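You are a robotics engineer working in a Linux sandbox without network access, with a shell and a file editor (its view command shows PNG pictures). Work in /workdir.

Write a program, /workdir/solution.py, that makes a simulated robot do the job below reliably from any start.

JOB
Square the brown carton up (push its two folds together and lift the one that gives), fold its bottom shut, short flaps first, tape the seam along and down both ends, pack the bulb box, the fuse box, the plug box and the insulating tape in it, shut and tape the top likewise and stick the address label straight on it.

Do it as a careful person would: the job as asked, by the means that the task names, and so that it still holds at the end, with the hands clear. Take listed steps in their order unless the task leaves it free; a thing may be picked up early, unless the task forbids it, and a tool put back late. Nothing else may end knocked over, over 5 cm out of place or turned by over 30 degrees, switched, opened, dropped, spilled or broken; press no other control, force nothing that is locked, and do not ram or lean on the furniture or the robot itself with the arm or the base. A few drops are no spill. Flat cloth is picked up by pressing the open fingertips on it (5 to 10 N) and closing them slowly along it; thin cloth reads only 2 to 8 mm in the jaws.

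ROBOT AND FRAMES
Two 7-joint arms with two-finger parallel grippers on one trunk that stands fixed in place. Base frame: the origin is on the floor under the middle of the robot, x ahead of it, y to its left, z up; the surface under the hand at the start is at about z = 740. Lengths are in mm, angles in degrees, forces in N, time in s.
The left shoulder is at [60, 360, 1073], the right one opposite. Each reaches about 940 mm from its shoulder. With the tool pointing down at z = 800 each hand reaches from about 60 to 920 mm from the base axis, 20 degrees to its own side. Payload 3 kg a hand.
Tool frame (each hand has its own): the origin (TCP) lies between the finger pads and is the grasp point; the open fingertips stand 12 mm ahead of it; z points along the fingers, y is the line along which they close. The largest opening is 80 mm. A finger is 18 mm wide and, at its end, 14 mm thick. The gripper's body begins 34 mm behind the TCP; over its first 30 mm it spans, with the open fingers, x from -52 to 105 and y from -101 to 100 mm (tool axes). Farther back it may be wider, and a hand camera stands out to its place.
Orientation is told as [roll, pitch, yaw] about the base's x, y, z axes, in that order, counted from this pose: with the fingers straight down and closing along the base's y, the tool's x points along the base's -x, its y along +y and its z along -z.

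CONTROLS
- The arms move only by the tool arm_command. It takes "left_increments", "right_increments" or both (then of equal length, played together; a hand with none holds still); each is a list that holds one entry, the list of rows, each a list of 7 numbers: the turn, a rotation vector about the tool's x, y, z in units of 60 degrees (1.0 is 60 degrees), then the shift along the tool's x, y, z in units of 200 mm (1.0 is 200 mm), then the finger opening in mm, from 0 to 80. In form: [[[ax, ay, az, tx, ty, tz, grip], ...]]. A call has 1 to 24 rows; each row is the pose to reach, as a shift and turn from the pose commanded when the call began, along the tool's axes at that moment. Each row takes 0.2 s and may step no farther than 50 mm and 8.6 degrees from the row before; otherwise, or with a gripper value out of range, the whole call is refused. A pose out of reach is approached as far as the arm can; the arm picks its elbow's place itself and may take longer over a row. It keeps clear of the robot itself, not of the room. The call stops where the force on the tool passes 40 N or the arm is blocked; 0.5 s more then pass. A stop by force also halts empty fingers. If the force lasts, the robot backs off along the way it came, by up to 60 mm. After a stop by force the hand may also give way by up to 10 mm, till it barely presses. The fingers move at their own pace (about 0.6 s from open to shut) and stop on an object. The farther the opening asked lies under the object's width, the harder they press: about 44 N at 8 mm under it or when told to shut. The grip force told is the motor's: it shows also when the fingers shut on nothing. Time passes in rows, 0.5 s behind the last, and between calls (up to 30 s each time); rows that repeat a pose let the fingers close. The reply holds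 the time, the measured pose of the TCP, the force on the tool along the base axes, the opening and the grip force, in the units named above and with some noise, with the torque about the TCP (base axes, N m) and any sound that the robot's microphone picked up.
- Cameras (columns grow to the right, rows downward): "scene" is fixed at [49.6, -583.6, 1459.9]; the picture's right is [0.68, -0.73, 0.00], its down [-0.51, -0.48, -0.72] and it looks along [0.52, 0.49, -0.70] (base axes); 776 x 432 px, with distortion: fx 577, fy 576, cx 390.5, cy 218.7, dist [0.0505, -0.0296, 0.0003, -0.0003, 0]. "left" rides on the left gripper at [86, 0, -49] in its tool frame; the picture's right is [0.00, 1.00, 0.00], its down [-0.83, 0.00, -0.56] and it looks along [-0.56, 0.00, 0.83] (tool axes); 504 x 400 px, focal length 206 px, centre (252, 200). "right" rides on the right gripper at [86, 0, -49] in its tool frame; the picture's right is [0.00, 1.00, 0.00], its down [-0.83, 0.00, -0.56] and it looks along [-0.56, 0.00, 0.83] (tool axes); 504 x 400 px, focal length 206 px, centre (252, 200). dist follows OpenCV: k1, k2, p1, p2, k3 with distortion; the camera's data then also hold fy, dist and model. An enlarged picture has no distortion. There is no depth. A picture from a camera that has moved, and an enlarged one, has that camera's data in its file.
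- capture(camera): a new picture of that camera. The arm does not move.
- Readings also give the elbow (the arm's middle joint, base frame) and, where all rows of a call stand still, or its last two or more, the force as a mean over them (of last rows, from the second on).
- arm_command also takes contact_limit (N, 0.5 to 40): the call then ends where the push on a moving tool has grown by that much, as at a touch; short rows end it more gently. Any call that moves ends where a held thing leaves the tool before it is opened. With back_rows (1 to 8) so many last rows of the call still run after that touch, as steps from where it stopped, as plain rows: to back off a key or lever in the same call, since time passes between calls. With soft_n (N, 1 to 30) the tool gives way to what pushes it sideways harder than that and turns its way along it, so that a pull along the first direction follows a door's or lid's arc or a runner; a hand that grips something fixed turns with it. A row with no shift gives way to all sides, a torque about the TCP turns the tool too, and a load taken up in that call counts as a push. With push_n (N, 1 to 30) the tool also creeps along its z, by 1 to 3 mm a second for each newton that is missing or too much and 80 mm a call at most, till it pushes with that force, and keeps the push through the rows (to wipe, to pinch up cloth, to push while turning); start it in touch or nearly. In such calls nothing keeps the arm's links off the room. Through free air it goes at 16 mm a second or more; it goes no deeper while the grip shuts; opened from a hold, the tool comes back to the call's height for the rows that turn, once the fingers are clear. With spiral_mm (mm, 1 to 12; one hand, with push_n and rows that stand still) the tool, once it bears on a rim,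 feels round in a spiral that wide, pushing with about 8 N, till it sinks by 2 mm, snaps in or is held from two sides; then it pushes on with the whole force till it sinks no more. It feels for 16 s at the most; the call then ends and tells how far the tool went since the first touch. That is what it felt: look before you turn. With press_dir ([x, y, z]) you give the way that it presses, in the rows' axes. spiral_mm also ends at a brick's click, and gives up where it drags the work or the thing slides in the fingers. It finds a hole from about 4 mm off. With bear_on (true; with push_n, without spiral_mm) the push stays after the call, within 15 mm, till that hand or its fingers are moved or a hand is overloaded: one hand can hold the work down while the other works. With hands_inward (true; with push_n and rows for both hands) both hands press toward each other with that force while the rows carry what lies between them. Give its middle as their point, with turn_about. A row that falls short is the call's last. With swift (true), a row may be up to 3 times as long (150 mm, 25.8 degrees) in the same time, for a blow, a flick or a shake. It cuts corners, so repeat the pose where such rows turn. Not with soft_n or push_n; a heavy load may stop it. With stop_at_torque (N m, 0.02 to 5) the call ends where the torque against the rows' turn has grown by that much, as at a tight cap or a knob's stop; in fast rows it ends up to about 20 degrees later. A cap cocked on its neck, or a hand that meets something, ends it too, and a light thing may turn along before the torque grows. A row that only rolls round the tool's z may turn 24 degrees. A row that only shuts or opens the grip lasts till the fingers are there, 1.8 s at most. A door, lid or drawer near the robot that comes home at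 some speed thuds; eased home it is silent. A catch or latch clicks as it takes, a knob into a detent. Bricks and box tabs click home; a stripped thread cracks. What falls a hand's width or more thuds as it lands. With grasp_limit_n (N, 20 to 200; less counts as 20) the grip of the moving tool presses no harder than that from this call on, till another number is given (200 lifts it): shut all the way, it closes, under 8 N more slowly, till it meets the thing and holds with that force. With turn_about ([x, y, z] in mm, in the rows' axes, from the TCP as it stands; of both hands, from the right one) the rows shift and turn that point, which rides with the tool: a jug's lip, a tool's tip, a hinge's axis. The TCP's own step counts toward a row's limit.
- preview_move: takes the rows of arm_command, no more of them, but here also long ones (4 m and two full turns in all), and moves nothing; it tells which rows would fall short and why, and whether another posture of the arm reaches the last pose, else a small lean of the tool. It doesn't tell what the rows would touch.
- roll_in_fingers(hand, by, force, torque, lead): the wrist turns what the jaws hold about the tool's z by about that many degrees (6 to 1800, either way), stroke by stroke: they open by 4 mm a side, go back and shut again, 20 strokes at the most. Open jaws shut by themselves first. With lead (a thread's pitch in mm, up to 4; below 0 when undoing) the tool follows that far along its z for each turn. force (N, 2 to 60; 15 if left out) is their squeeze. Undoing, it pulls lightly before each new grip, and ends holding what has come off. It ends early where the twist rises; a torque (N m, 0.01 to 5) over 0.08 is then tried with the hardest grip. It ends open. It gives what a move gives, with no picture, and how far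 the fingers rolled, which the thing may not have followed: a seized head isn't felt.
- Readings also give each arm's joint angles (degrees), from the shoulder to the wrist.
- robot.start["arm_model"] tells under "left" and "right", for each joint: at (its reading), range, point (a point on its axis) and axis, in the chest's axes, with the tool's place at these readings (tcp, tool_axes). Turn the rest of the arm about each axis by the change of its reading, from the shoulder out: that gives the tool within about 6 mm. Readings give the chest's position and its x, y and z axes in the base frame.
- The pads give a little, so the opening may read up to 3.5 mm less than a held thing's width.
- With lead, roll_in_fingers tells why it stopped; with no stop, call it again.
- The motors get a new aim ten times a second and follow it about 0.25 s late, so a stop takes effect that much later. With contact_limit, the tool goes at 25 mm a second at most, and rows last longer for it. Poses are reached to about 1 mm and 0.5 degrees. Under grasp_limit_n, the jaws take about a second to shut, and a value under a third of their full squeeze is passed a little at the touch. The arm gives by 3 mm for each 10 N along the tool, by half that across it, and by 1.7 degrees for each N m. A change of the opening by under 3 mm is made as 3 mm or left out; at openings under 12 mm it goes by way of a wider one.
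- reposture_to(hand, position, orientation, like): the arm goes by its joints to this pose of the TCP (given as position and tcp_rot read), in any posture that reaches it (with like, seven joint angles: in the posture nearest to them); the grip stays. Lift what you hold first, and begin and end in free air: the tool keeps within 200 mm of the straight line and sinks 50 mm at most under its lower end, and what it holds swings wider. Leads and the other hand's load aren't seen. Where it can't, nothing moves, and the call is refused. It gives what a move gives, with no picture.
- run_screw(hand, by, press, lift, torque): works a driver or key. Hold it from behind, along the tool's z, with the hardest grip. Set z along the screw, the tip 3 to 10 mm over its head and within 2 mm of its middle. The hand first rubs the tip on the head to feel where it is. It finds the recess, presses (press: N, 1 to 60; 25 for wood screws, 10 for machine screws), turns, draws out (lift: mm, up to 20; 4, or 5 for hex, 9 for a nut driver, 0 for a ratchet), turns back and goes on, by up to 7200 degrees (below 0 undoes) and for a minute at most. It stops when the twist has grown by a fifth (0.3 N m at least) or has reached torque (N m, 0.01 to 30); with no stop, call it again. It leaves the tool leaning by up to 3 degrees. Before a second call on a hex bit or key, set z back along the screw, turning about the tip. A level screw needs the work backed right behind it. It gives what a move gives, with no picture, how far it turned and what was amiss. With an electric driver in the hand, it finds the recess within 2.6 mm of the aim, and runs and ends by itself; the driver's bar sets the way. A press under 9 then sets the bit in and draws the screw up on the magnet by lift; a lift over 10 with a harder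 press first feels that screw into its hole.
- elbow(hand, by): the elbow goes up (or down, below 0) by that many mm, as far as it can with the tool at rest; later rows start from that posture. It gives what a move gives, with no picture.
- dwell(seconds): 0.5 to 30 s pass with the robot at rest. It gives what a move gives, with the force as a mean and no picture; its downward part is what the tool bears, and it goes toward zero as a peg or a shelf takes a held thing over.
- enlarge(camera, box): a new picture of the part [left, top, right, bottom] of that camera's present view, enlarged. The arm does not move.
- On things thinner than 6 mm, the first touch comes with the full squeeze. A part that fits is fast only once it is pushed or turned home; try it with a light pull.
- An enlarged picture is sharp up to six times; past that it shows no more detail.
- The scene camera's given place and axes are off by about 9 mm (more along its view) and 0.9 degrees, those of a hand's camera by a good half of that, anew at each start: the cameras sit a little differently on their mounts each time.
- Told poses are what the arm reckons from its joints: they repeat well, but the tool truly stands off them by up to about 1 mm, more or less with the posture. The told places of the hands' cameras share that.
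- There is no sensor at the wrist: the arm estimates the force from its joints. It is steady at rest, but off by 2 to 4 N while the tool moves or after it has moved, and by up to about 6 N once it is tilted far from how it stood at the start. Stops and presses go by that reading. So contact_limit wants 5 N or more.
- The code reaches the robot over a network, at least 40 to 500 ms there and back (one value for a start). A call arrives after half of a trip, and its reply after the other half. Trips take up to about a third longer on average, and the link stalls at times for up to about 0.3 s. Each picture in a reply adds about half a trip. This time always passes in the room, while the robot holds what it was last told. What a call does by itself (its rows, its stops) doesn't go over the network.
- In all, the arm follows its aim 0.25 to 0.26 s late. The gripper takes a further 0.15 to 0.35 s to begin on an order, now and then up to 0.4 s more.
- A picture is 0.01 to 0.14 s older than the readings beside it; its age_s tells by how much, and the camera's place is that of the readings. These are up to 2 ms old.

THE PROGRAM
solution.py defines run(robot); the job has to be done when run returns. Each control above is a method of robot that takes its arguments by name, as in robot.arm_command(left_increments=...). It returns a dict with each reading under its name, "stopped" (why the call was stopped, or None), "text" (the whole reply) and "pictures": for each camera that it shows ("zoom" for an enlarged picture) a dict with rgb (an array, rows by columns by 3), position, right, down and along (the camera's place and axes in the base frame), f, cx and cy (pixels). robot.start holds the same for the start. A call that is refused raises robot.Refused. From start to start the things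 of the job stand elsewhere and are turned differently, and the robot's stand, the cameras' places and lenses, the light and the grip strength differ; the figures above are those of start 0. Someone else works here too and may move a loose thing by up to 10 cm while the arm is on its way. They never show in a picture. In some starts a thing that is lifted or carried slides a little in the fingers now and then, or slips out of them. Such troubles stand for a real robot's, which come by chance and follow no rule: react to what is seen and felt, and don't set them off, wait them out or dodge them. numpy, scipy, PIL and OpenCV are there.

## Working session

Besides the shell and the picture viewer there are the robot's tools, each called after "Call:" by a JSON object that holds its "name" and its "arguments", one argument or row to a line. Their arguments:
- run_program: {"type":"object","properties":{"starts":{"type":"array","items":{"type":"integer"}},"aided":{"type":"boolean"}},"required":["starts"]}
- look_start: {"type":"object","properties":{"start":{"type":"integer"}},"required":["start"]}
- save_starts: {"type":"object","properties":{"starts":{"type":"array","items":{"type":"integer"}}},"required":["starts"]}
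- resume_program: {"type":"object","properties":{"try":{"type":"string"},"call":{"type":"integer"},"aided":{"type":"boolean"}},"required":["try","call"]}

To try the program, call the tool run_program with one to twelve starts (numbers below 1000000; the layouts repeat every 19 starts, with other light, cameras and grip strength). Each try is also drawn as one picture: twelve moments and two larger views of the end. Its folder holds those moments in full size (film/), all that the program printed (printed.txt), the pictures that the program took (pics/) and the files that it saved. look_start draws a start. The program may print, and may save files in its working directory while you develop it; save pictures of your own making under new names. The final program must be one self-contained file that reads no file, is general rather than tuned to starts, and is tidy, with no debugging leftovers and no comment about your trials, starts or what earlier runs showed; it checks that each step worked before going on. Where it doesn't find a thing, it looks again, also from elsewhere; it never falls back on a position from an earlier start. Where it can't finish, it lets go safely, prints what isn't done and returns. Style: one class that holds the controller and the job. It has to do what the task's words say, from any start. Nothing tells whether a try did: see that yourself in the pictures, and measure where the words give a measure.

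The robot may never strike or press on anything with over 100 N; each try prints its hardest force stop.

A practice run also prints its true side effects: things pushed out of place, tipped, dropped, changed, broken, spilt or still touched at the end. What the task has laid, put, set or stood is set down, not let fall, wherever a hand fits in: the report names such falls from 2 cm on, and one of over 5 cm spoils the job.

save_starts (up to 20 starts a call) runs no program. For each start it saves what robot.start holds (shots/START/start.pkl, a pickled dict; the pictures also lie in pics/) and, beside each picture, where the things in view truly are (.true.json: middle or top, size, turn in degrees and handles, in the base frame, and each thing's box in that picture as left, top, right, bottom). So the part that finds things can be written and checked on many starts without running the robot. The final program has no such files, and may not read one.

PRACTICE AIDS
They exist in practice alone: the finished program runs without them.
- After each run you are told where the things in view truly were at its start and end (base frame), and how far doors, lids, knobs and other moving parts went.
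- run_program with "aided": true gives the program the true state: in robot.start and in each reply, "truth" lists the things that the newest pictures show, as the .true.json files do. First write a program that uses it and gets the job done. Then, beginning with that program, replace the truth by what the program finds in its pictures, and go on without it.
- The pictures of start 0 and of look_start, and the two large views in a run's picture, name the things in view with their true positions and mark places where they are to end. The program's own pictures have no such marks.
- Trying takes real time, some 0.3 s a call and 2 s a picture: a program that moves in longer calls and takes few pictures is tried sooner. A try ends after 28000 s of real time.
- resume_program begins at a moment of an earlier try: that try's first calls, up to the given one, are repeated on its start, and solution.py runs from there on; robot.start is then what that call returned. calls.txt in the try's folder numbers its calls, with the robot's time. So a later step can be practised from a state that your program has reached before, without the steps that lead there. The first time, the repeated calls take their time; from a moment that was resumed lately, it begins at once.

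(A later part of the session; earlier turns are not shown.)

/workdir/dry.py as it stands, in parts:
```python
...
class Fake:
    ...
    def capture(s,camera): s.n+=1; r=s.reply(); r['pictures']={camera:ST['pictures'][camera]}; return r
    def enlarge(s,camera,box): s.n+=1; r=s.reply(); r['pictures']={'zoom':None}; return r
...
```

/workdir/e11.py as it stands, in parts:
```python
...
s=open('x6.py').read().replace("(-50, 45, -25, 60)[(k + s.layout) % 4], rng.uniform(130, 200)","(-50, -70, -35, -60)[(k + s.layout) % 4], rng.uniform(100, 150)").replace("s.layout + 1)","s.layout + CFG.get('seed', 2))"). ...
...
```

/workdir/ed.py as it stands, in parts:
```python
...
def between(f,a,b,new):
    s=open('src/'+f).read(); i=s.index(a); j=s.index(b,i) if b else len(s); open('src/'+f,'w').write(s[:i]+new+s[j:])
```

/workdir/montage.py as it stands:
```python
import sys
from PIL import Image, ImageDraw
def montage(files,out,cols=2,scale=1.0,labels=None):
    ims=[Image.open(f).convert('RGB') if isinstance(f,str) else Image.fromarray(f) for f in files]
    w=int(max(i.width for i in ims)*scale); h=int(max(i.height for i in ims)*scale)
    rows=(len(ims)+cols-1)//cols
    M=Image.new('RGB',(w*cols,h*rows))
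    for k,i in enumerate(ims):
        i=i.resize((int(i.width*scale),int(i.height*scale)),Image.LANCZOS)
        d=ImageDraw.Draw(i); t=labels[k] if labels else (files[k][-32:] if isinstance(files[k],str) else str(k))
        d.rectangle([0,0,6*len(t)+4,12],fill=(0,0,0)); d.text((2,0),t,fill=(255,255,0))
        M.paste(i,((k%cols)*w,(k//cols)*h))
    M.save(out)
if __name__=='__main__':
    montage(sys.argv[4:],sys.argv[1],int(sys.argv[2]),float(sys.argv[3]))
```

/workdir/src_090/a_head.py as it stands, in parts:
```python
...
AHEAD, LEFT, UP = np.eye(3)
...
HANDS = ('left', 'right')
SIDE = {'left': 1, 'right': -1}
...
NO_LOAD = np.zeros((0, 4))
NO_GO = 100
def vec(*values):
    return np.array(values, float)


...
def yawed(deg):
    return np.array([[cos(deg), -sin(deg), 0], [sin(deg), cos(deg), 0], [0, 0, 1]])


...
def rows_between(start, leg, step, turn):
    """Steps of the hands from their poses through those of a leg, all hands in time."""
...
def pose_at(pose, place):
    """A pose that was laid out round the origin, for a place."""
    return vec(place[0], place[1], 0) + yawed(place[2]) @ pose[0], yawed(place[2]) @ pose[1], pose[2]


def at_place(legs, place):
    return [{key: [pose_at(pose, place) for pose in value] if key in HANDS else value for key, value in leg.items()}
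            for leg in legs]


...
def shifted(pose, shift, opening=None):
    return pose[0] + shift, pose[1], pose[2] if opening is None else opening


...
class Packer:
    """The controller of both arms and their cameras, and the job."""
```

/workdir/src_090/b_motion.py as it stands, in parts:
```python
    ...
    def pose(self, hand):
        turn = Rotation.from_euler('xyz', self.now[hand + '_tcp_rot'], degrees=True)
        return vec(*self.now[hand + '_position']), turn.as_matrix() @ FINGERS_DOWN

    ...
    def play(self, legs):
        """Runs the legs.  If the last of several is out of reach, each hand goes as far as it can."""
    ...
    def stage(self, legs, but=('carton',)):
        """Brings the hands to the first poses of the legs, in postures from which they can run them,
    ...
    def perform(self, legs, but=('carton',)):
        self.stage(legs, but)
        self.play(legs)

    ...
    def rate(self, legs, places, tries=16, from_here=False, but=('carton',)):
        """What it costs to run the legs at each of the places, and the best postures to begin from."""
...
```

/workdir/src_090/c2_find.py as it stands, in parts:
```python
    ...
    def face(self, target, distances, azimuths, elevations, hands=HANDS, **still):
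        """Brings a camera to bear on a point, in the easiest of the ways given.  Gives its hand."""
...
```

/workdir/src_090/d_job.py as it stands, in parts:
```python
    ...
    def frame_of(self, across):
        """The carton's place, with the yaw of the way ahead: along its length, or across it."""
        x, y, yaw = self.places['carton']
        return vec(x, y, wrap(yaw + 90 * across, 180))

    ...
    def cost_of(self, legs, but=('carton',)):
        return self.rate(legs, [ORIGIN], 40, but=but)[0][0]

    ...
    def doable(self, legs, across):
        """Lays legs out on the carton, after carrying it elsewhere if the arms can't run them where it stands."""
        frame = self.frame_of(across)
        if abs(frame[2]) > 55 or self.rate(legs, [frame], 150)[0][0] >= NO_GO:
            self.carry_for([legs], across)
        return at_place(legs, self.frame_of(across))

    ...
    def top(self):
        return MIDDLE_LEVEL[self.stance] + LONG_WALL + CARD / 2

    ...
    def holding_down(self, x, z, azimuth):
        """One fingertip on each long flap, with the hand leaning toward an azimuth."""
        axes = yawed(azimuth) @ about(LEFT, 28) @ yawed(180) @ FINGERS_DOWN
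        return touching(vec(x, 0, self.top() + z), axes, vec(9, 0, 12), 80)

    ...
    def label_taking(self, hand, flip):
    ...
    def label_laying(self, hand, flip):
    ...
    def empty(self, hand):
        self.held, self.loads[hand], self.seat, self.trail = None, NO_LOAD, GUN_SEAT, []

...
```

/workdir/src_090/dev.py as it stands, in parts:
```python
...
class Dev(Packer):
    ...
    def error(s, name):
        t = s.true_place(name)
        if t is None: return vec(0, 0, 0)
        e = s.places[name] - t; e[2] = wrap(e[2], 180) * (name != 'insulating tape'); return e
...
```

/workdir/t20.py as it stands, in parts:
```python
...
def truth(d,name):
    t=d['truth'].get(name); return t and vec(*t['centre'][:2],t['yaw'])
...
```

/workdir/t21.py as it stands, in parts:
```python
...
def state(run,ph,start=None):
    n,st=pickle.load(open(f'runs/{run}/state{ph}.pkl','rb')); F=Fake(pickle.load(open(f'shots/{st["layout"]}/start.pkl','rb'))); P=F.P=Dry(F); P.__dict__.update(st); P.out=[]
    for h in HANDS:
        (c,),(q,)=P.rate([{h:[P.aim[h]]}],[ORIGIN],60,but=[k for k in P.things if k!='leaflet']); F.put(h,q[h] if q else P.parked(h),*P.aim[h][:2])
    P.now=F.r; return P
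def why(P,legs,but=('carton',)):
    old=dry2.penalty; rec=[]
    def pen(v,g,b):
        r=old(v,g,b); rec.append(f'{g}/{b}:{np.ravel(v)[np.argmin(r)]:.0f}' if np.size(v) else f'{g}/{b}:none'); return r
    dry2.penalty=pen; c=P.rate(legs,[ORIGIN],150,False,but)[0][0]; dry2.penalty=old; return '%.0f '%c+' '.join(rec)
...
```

```bash
cd /workdir; for s in 53 48 50; do ls runs/090_start$s/pics | tail -2; done; cat show.py
```

```text
678_zoom.json
678_zoom.png
639_zoom.json
639_zoom.png
645_zoom.json
645_zoom.png
import sys,glob,numpy as np
from PIL import Image
from montage import montage
# usage: show.py pattern cols scale gamma [slice] [run]
R=sorted(glob.glob('runs/*'))[-1] if len(sys.argv)<7 else glob.glob('runs/%s*'%sys.argv[6])[0]
f=sorted(glob.glob(R+'/'+sys.argv[1]))
if len(sys.argv)>5: f=eval('f[%s]'%sys.argv[5]) if ':' in sys.argv[5] else [f[i] for i in eval('[%s]'%sys.argv[5])]
g=float(sys.argv[4])
montage([(255*(np.array(Image.open(x).convert('RGB'))/255)**g).astype('uint8') for x in f],'v/a.png',int(sys.argv[2]),float(sys.argv[3]),[x.split('/')[-1] for x in f])
```

```bash
cd /workdir; python3 - <<'E'
from PIL import Image
import numpy as np,glob
from montage import montage
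f=['runs/090_start53/pics/'+sorted(__import__('os').listdir('runs/090_start53/pics'))[-1]]+[sorted(glob.glob(f'runs/090_start{s}/pics/*.png'))[-1] for s in (48,50,42)]
montage([(255*(np.array(Image.open(x).convert('RGB'))/255)**0.7).astype('uint8') for x in f],'v/a.png',2,0.8,f)
E
cat > x10.py <<'E'
class Exp(Dev):
    def lay_label(s):
        hand, flip = min(itertools.product(HANDS, (1, -1)), key=lambda way: (
            s.rate(s.label_taking(*way), [s.places['label']], 60, but=['label'])[0][0]
            + min(s.rate(s.label_laying(*way), [s.frame_of(False)], 60)[0][0], 60)))
        laying = s.doable(s.label_laying(hand, flip), False); f = s.frame_of(False); other = HANDS[hand == 'left']
        def tell(tag):
            s.L.capture(camera=hand); t = s.L.truth.get('address label'); p, a = s.pose(hand)
            s.log(tag, s.L.n - t['n'], 'tool', (vec(*t['centre']) - p) @ a, 'carton', (vec(*t['centre']) - f * (1, 1, 0)) @ yawed(f[2]), 'yaw', t['yaw'] + 90 - f[2], 'tilt', t.get('tilt'))
        legs = at_place(s.label_taking(hand, flip), s.places['label']); s.stage(legs, ('label', 'carton'))
        for leg in legs: s.play([leg]); tell('take')
        s.label_taken = True; s.loads[hand] = np.array([(0, -flip * 30, 45, 55)])
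        s.stage(laying); tell('staged')
        for leg in laying: s.play([leg]); tell('lay')
        s.empty(hand)
E
python3 mk.py from=090_start53:18,090_start48:18,090_start50:18 n=1 exp=x10.py
```

```text
090_start53 call 586
090_start48 call 555
090_start50 call 561
```

View /workdir/v/a.png

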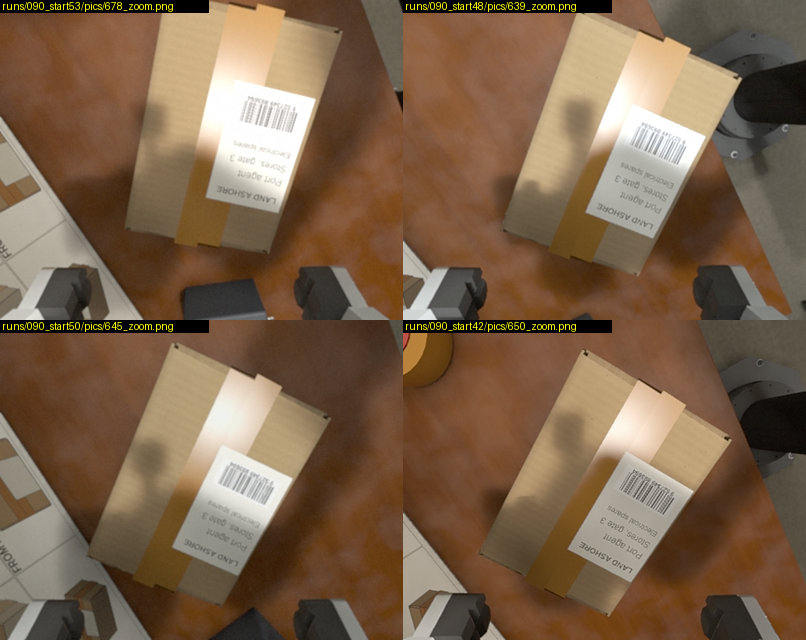

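```bash
cd /workdir; cat > x10.py <<'E'
class Exp(Dev):
    def lay_label(s):
        hand, flip = min(itertools.product(HANDS, (1, -1)), key=lambda way: (
            s.rate(s.label_taking(*way), [s.places['label']], 60, but=['label'])[0][0]
            + min(s.rate(s.label_laying(*way), [s.frame_of(False)], 60)[0][0], 60)))
        laying = s.doable(s.label_laying(hand, flip), False); f = s.frame_of(False); other = HANDS[hand == 'left']
        def tell(tag):
            s.L.enlarge(camera=other, box=[150, 120, 354, 280]); t = s.L.truth.get('address label'); p, a = s.pose(hand)
            s.log(tag, s.L.n - t['n'], 'tip', (p + 12 * a[:, 2] - f * (1, 1, 0) - s.top() * UP) @ yawed(f[2]), 'label', (vec(*t['centre']) - f * (1, 1, 0)) @ yawed(f[2]), 'yaw', '%.1f' % (t['yaw'] + 90 - f[2]), 'tilt', t.get('tilt'), 'carton', s.error('carton'), 'F', vec(*s.now[hand + '_force']) @ yawed(f[2]))
        legs = at_place(s.label_taking(hand, flip), s.places['label']); s.perform(legs, ('label', 'carton'))
        s.label_taken = True; s.loads[hand] = np.array([(0, -flip * 30, 45, 55)])
        s.stage(laying)
        s.face(f * (1, 1, 0) + 860 * UP, (240, 300), f[2] + vec(90, 110, 130) * SIDE[hand], (20, 30, 45), [other], **{hand: [s.aim[hand]]})
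        s.stage([dict(leg, **{other: [s.aim[other]]}) for leg in laying]); tell('staged')
        for leg in laying[:3]: s.play([leg]); tell('lay')
        for leg in laying[3:]:
            rows = rows_between(s.aim, {hand: leg[hand]}, leg['step'], 7)[hand]
            for i in range(0, len(rows), 3): s.play([{hand: rows[i:i + 3], 'step': leg['step'] + 0.1}]); tell('off')
        s.empty(hand)
E
python3 mk.py from=090_start53:18,090_start48:18,090_start50:18 n=1 exp=x10.py
```

```text
090_start53 call 586
090_start48 call 555
090_start50 call 561
```

Call:
{"name": "resume_program", "arguments": {
  "try": "090_start53",
  "call": 586,
  "aided": true
}}

```text
start 53: the program ran to its end; ended at 1348 s after 92 calls; force stops 0; side effects: none; picture: runs/091_start53/film.png
truly, at the start (base frame, mm): bulb box middle [330.0, 7.0, 760.0], turned -36.0 degrees; brown carton inside top [383.0, -186.0, 818.0], turned -83.0 degrees; fuse box middle [395.0, 105.0, 752.0], turned -99.0 degrees; plug box middle [560.0, 116.0, 760.0], turned -168.0 degrees; insulating tape middle [430.0, 17.0, 749.0], turned 88.0 degrees; address label middle [575.0, -6.0, 815.0], turned -111.0 degrees; box file middle [813.0, 65.0, 890.0], turned -88.0 degrees; brown carton back wall middle [445.0, -329.0, 751.0], turned to 178.0 degrees (shut 90.0, open 0.0); brown carton back top flap middle [533.0, -319.0, 751.0], turned to 0.0 degrees (shut 90.0, open 0.0); brown carton right wall middle [449.0, -364.0, 744.0], turned to 2.0 degrees (shut 90.0, open 0.0); brown carton back bottom flap middle [356.0, -340.0, 751.0], turned to 0.0 degrees (shut 90.0, open 0.0); brown carton right top flap middle [533.0, -354.0, 744.0], turned to -0.0 degrees (shut 90.0,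 open 0.0); brown carton right bottom flap middle [364.0, -374.0, 744.0], turned to -0.0 degrees (shut 90.0, open 0.0); brown carton left wall middle [423.0, -145.0, 748.0], turned to 2.0 degrees (shut 90.0, open 0.0); brown carton front top flap middle [515.0, -170.0, 742.0], turned to 0.0 degrees (shut 90.0, open 0.0); brown carton front bottom flap middle [339.0, -191.0, 742.0], turned to 0.0 degrees (shut 90.0, open 0.0)
truly, at the end (base frame, mm): brown carton middle [559.0, -323.0, 792.0], turned -149.0 degrees; plug box middle [541.0, -301.0, 763.0], turned -150.0 degrees; address label middle [506.0, -226.0, 845.0], turned -59.0 degrees; brown carton left top flap middle [581.0, -222.0, 839.0], turned to 90.0 degrees (shut 90.0, open 0.0); brown carton back top flap middle [495.0, -227.0, 843.0], turned to 90.2 degrees (shut 90.0, open 0.0); brown carton front top flap middle [540.0, -290.0, 843.0], turned to 90.3 degrees (shut 90.0, open 0.0); brown carton right top flap middle [453.0, -295.0, 839.0], turned to 90.0 degrees (shut 90.0, open 0.0); brown carton left wall middle [613.0, -201.0, 792.0], turned to 87.7 degrees (shut 90.0, open 0.0); brown carton back wall middle [475.0, -194.0, 792.0], turned to 92.3 degrees (shut 90.0, open 0.0); brown carton right wall middle [421.0, -316.0, 792.0], turned to 87.7 degrees (shut 90.0, open 0.0); label feeder middle [599.0, -15.0, 777.0], turned -111.0 degrees; carton leaflet middle [809.0, -280.0, 873.0], turned -92.0 degrees; box file middle [813.0, 65.0, 890.0], turned -88.0 degrees
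truly, parts that move: brown carton back wall turns from 90 (shut) to 0 (open) degrees: 178 at the start, 46 to 178 on the way, 92.3 at the end; brown carton back top flap turns from 90 (shut) to 0 (open) degrees: 0 at the start, -87.8 to 90.2 on the way, 90.2 at the end; brown carton right wall turns from 90 (shut) to 0 (open) degrees: 2 at the start, 2 to 134 on the way, 87.7 at the end; brown carton back bottom flap turns from 90 (shut) to 0 (open) degrees: 0 at the start, -0.2 to 90.3 on the way, 90 at the end; brown carton right top flap turns from 90 (shut) to 0 (open) degrees: -0 at the start, -0 to 148.3 on the way, 90 at the end; brown carton right bottom flap turns from 90 (shut) to 0 (open) degrees: -0 at the start, -0 to 148.7 on the way, 89.7 at the end; brown carton left wall turns from 90 (shut) to 0 (open) degrees: 2 at the start, 2 to 134 on the way, 87.7 at the end; brown carton front top flap turns from 90 (shut) to 0 (open) degrees: 0 at the start, -86.9 to 90.3 on the way, 90.3 at the end
```

```bash
cd /workdir; grep -a '^#' runs/091_start53/log.txt | cut -c1-200; python3 show.py 'pics/*zoom.png' 4 0.62 0.7 1:13 091
```

```text
# PHASE 18 sticking the label on
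# near label 0.6 [575 -5.3 -21.4] err [0 0.7 -0.4] q0.61
# staged 0 tip [-8.9 35.9 150.1] label [21.5 34 960 ] yaw -0.1 tilt 50 carton [0.5 0.8 0.1] F [2 1.6 -1.2]
# lay 0 tip [-9.4 36 80.1] label [20.1 33.7 890 ] yaw -0.1 tilt 50 carton [0.5 0.8 0.1] F [1.3 1.6 -0.7]
# lay 0 tip [-31.3 35.9 21 ] label [12 33.7 859 ] yaw -0.1 tilt 1 carton [1.5 0.8 0.1] F [1.2 -0.3 2.8]
# lay 0 tip [-31.1 36.1 20.4] label [9.8 33.9 857 ] yaw -0.1 tilt 0 carton [1.5 0.8 0.1] F [0.6 0.6 0.1]
# off 0 tip [-37.1 35.7 25.9] label [6.4 35.9 858 ] yaw 0.9 tilt 0 carton [5.5 1.3 -0.9] F [1.9 1.5 -2.2]
# off 0 tip [-43.1 36.2 31.5] label [1.4 35.3 845 ] yaw 0.9 tilt 0 carton [5.5 1.3 -0.9] F [2.5 1.2 -2.4]
# off 0 tip [-49.4 36 37.5] label [1.4 35.3 845 ] yaw 0.9 tilt 0 carton [5.5 1.3 -0.9] F [1.8 0.8 -3.3]
# off 0 tip [-55.4 36.4 43.1] label [1.4 35.3 845 ] yaw 0.9 tilt 0 carton [5.5 1.3 -0.9] F [2.4 1.6 -1.6]
# off 0 tip [-57.1 36.2 44.7] label [1.4 35.3 845 ] yaw 0.9 tilt 0 carton [5.5 1.3 -0.9] F [1.6 1.2 -2 ]
# off 0 tip [-68.5 35.8 69.4] label [1.4 35.3 845 ] yaw 0.9 tilt 0 carton [5.5 1.3 -0.9] F [2.5 1.3 -2.8]
# off 0 tip [-79.8 36.4 93 ] label [1.4 35.3 845 ] yaw 0.9 tilt 0 carton [5.5 1.3 -0.9] F [2.3 1.6 -3.2]
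# off 0 tip [-87.2 36.3 109.9] label [1.4 35.3 845 ] yaw 0.9 tilt 0 carton [5.5 1.3 -0.9] F [1.7 0.6 -3 ]
# label [2.9 35.6 0.5] true [1.4 35.3 0.9] [506.0, -226.0, 845.0]
# felt 5 w 24.2
# felt 5 w 24.2
# felt 5 w 24.2
# PHASE 19 putting the tape gun back
```

View /workdir/v/a.png

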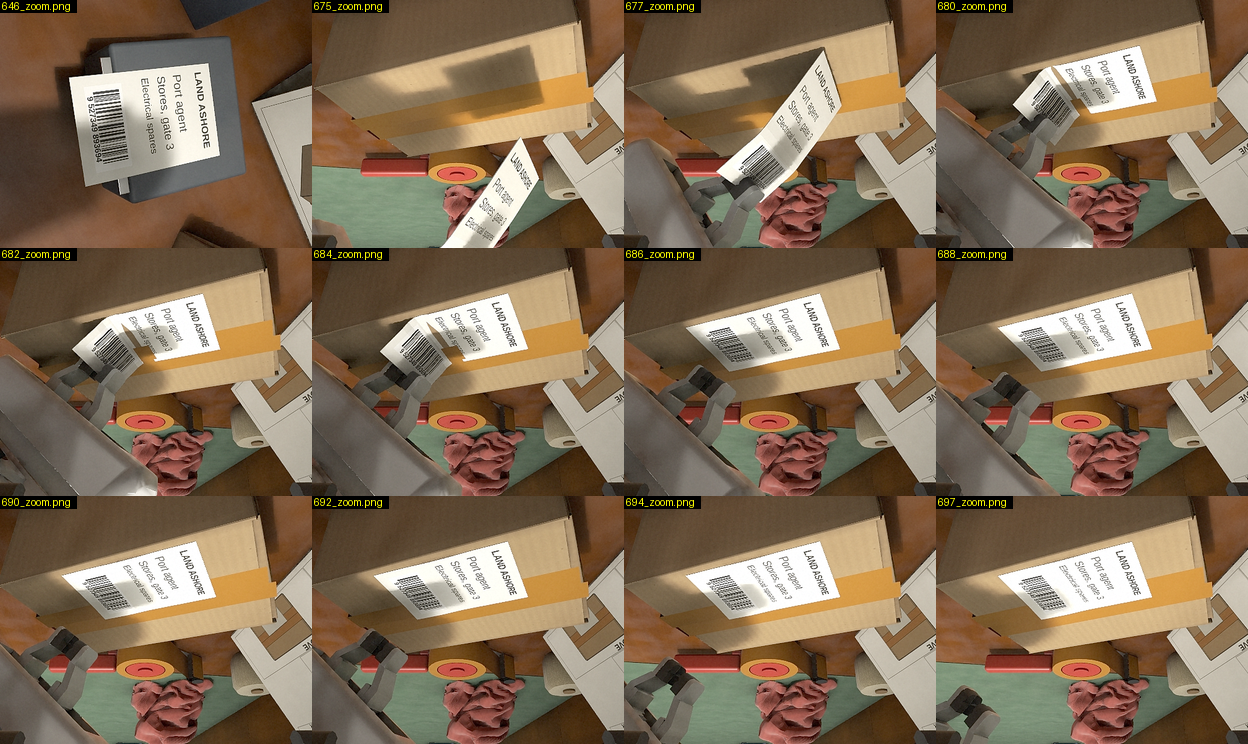

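```bash
cd /workdir; cat > e16.py <<'E'
from ed import *
between('d_job.py','''    def lay_label(self):''','''    # ------------------------------------------------------------------ the job''','''    def steadied(self, laying, hand):
        """The laying of the label, with a hand on the carton while the finger is pulled off the glue."""
        def legs(azimuth, aside):
            over, near, down = ([pose_at(shifted(self.holding_down(88, z, azimuth), aside * LEFT), frame)]
                                for z in (130, 20, -4))
            return [*laying[:2], {hand: over + near}, {hand: down, 'step': 6, 'hold': 2}, *laying[2:],
                    {hand: over, 'step': 15}]

        frame = self.frame_of(False)
        ways = [legs(SIDE[hand] * azimuth, 0) for azimuth in (0, 25, 50, 75)]
        cost, way = min(((self.cost_of(way), way) for way in ways), key=lambda option: option[0])
        return way if cost < NO_GO else laying

    def lay_label(self):
        """Peels the label off its feeder by its near edge and lays it on the carton, the far edge first."""
        def lay():
            self.perform(self.steadied(laying, HANDS[hand == 'left']))
            self.empty(hand)

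        hand, flip = min(itertools.product(HANDS, (1, -1)), key=lambda way: (
            self.rate(self.label_taking(*way), [self.places['label']], 60, but=['label'])[0][0]
            + min(self.rate(self.label_laying(*way), [self.frame_of(False)], 60)[0][0], 60)))
        laying = self.doable(self.label_laying(hand, flip), False)
        self.perform(at_place(self.label_taking(hand, flip), self.places['label']), ('label', 'carton'))
        self.label_taken = True
        self.held, self.loads[hand] = (hand, 'label', lay), np.array([(0, -flip * 30, 45, 55)])
        lay()

''')
E
python3 e16.py; cat > t31.py <<'E'
from t21 import *
import glob
for d in sorted(glob.glob('runs/090_start*/state18.pkl')+glob.glob('runs/077_start*/state16.pkl')):
    P=state(d.split('/')[1],int(d[-6:-4])); f=P.frame_of(False); o=[]
    for hand,flip in itertools.product(HANDS,(1,-1)):
        P.loads={h:NO_LOAD for h in HANDS}
        a=P.rate(P.label_taking(hand,flip),[P.places['label']],60,but=['label'])[0][0]; lay=at_place(P.label_laying(hand,flip),f); b=P.cost_of(lay)
        if max(a,b)>=100: continue
        P.loads[hand]=np.array([(0,-flip*30,45,55)]); rec=[]; P.cost_of=lambda l,*k:(rec.append(Packer.cost_of(P,l,*k)),rec[-1])[1]
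        P.steadied(lay,HANDS[hand=='left']); del P.cost_of; o.append(f'{hand[0]}{flip} {a:.0f}+{b:.0f} {np.round(rec).astype(int)}')
    print(d.split('/')[1],f,*o,sep=' | ')
E
python3 t31.py 2>&1 | grep -v -i -e gimbal -e as_euler
```

```text
077_start11 | [ 509.7 -256.8   29.8] | l1 2+5 [157 151 150 147] | l-1 2+6 [161 155 153 150] | r1 2+5 [300  12  12 145]
077_start13 | [ 575.1 -103.9   29.8]
077_start17 | [ 534.9 -232.9   30.1] | l1 2+4 [159 153 148 127] | l-1 2+5 [160 153 149 128] | r1 2+6 [300  20  13 145] | r-1 2+16 [300  30  22 145]
077_start18 | [ 531.5 -206.    29.9] | l1 2+3 [146 144 134 130] | l-1 2+4 [153 150 139 134] | r1 2+10 [149  21  16 145] | r-1 2+10 [148  20  15 145]
077_start19 | [ 558.2 -169.3   30.2] | l1 5+3 [159 143 131 131] | l-1 5+4 [157 142 130 131] | r1 3+7 [147  24 112 145] | r-1 2+11 [152  28 112 145]
077_start20 | [ 538.4 -236.2   29.7] | l1 2+5 [172 152 148 128] | l-1 2+5 [173 153 149 129] | r1 2+6 [300  16  13 145] | r-1 2+15 [300  25  21 145]
077_start5 | [ 526.6 -230.8   30.2] | l1 2+4 [157 151 147 142] | l-1 2+5 [159 152 148 144] | r1 3+7 [300  14  14 145] | r-1 2+18 [300  24  23 145]
077_start7 | [ 473.7 -186.8   40. ] | l1 2+3 [170 168 168 155] | l-1 3+4 [175 173 173 160] | r1 3+6 [ 13  10  10 145]
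077_start9 | [ 533.4 -232.4   29.9] | l1 3+4 [159 152 147 126] | l-1 3+5 [156 150 145 128] | r1 3+7 [300  21  13 145] | r-1 3+16 [300  30  22 145]
090_start40 | [ 579.7 -108.5   29.9] | l1 2+2 [178 168 140 127] | l-1 2+3 [180 169 141 128] | r1 3+5 [131  13  12 145] | r-1 2+5 [133  14  12 145]
090_start41 | [ 563.6 -183.1   29.2] | l1 2+3 [161 144 134 132] | l-1 2+4 [166 149 138 133] | r1 3+6 [300  12  11 145] | r-1 2+10 [300  17  15 145]
090_start42 | [ 546.6 -207.3   29.8] | l1 2+4 [154 152 140 135] | l-1 2+4 [154 152 140 135] | r1 3+8 [300  14  13 145] | r-1 3+12 [300  19  17 145]
090_start44 | [ 491.5 -190.    39.6] | l1 3+4 [179 168 169 156] | l-1 3+4 [185 174 175 161] | r1 3+5 [ 10   8   9 145] | r-1 2+13 [ 18  16  17 145]
090_start46 | [ 563.5 -157.    29.5] | l1 1+2 [152 145 131 129] | r1 3+6 [ 17  11  11 145]
090_start48 | [ 553.8 -189.8   29.7] | l1 2+3 [161 147 135 131] | l-1 3+4 [160 146 135 132] | r1 3+7 [ 28  13  12 145] | r-1 3+10 [ 32  17  15 145]
090_start50 | [ 550.5 -203.2   30.2] | l1 1+4 [167 152 140 134] | l-1 2+4 [173 158 146 139] | r1 2+7 [300  27  22 145] | r-1 2+12 [300  31  27 145]
090_start53 | [ 522.5 -257.2   30.1] | l1 2+5 [160 154 152 149] | l-1 3+6 [164 157 156 152] | r1 2+4 [300  21  13 145]
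090_start54 | [ 538.9 -234.9   29.6] | l1 2+4 [172 152 147 143] | l-1 2+5 [173 153 148 144] | r1 2+6 [300  16  13 145] | r-1 2+15 [300  25  21 145]
```

```bash
cd /workdir; cat > t32.py <<'E'
from t21 import *
import glob
P=state('077_start13',16); f=P.frame_of(False); print(P.places['label'],P.places['leaflet'])
for hand,flip in itertools.product(HANDS,(1,-1)): print(hand,flip,why(P,at_place(P.label_taking(hand,flip),P.places['label']),['label']),'|',why(P,at_place(P.label_laying(hand,flip),f)))
for d in ['090_start40','090_start44','090_start53']:
    P=state(d,18); f=P.frame_of(False); lay=at_place(P.label_laying('left',1),f); P.loads['left']=np.array([(0,-30,45,55)])
    for x,y in ((88,0),(88,-55),(40,-55),(-10,-55)):
        o=[]
        for az in (-25,-50,-75,-100):
            over,near,down=([pose_at(shifted(P.holding_down(x,z,az),y*LEFT,20),f)] for z in (130,20,-4))
            o.append(P.cost_of([*lay[:2],{'right':over+near},{'right':down},*lay[2:],{'right':over}]))
        print(d,x,y,np.round(o))
E
python3 t32.py 2>&1 | grep -v -i -e gimbal -e as_euler
```

```text
[735.6  97.9   8.3] [ 897.2 -204.6   -3.2]
left 1 112 25/1:-1 | 2 25/1:209 18/2:30 20/40:6 45/5:239 55/12:196
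left -1 159 25/1:-33 | 2 25/1:209 18/2:30 20/40:6 45/5:239 55/12:196
right 1 112 25/1:-1 | 4 25/1:209 18/2:22 20/40:11 45/5:178 55/12:140
right -1 159 25/1:-33 | 5 25/1:209 18/2:21 20/40:11 45/5:175 55/12:140
090_start40 88 0 [168. 140. 127. 144.]
090_start40 88 -55 [178. 150. 123. 120.]
090_start40 40 -55 [129. 124. 119. 119.]
090_start40 -10 -55 [130. 121. 117. 125.]
090_start44 88 0 [168. 169. 156. 158.]
090_start44 88 -55 [147. 143. 140. 127.]
090_start44 40 -55 [150. 143. 122. 133.]
090_start44 -10 -55 [145. 136. 130. 133.]
090_start53 88 0 [154. 152. 149. 154.]
090_start53 88 -55 [136. 134. 119. 138.]
090_start53 40 -55 [139. 133. 128. 126.]
090_start53 -10 -55 [137. 129. 131. 137.]
```

```bash
cd /workdir && ls && wc -l src/*.py
```

```text
base.py
d0.txt
d1.txt
dbg.py
dr.sh
dry
dry.py
dry2.py
dryall.txt
e1.py
e10.py
e11.py
e12.py
e13.py
e14.py
e15.py
e16.py
e2.py
e3.py
e4.py
e5.py
e6.py
e7.py
e8.py
e9.py
ed.py
extra.json
gapat.py
gun.py
jm.py
k1.py
k2.py
k3.py
k4.py
k5.py
kin.py
last.sh
lastlog.py
lay.py
lb.py
lg.py
mem.sh
mk.py
mk.sh
mkworld.py
montage.py
mounts19.pkl
ortho.py
pics
pk.py
plan.py
pr.py
runs
shots
show.py
smoke.py
solution.py
sq.py
src
src_072
src_074
src_076
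src_077
src_088
src_090
start0
sv.py
t1.py
t10.py
t11.py
t12.py
t13.py
t14.py
t15.py
t16.py
t17.py
t18.py
t19.py
t2.py
t20.py
t21.py
t22.py
t23.py
t24.py
t25.py
t26.py
t27.py
t28.py
t29.py
t3.py
t30.py
t31.py
t32.py
t4.py
t5.py
t6.py
t7.py
t8.py
t9.py
top.py
tp.py
truth19.json
v
vt.py
world.py
x1.py
x10.py
x2.py
x3.py
x4.py
x5.py
x6.py
x7.py
x8.py
x9.py
   339 src/a_head.py
   364 src/b_motion.py
   235 src/c2_find.py
   220 src/c_vision.py
  1063 src/d_job.py
   147 src/dev.py
  2368 total
```

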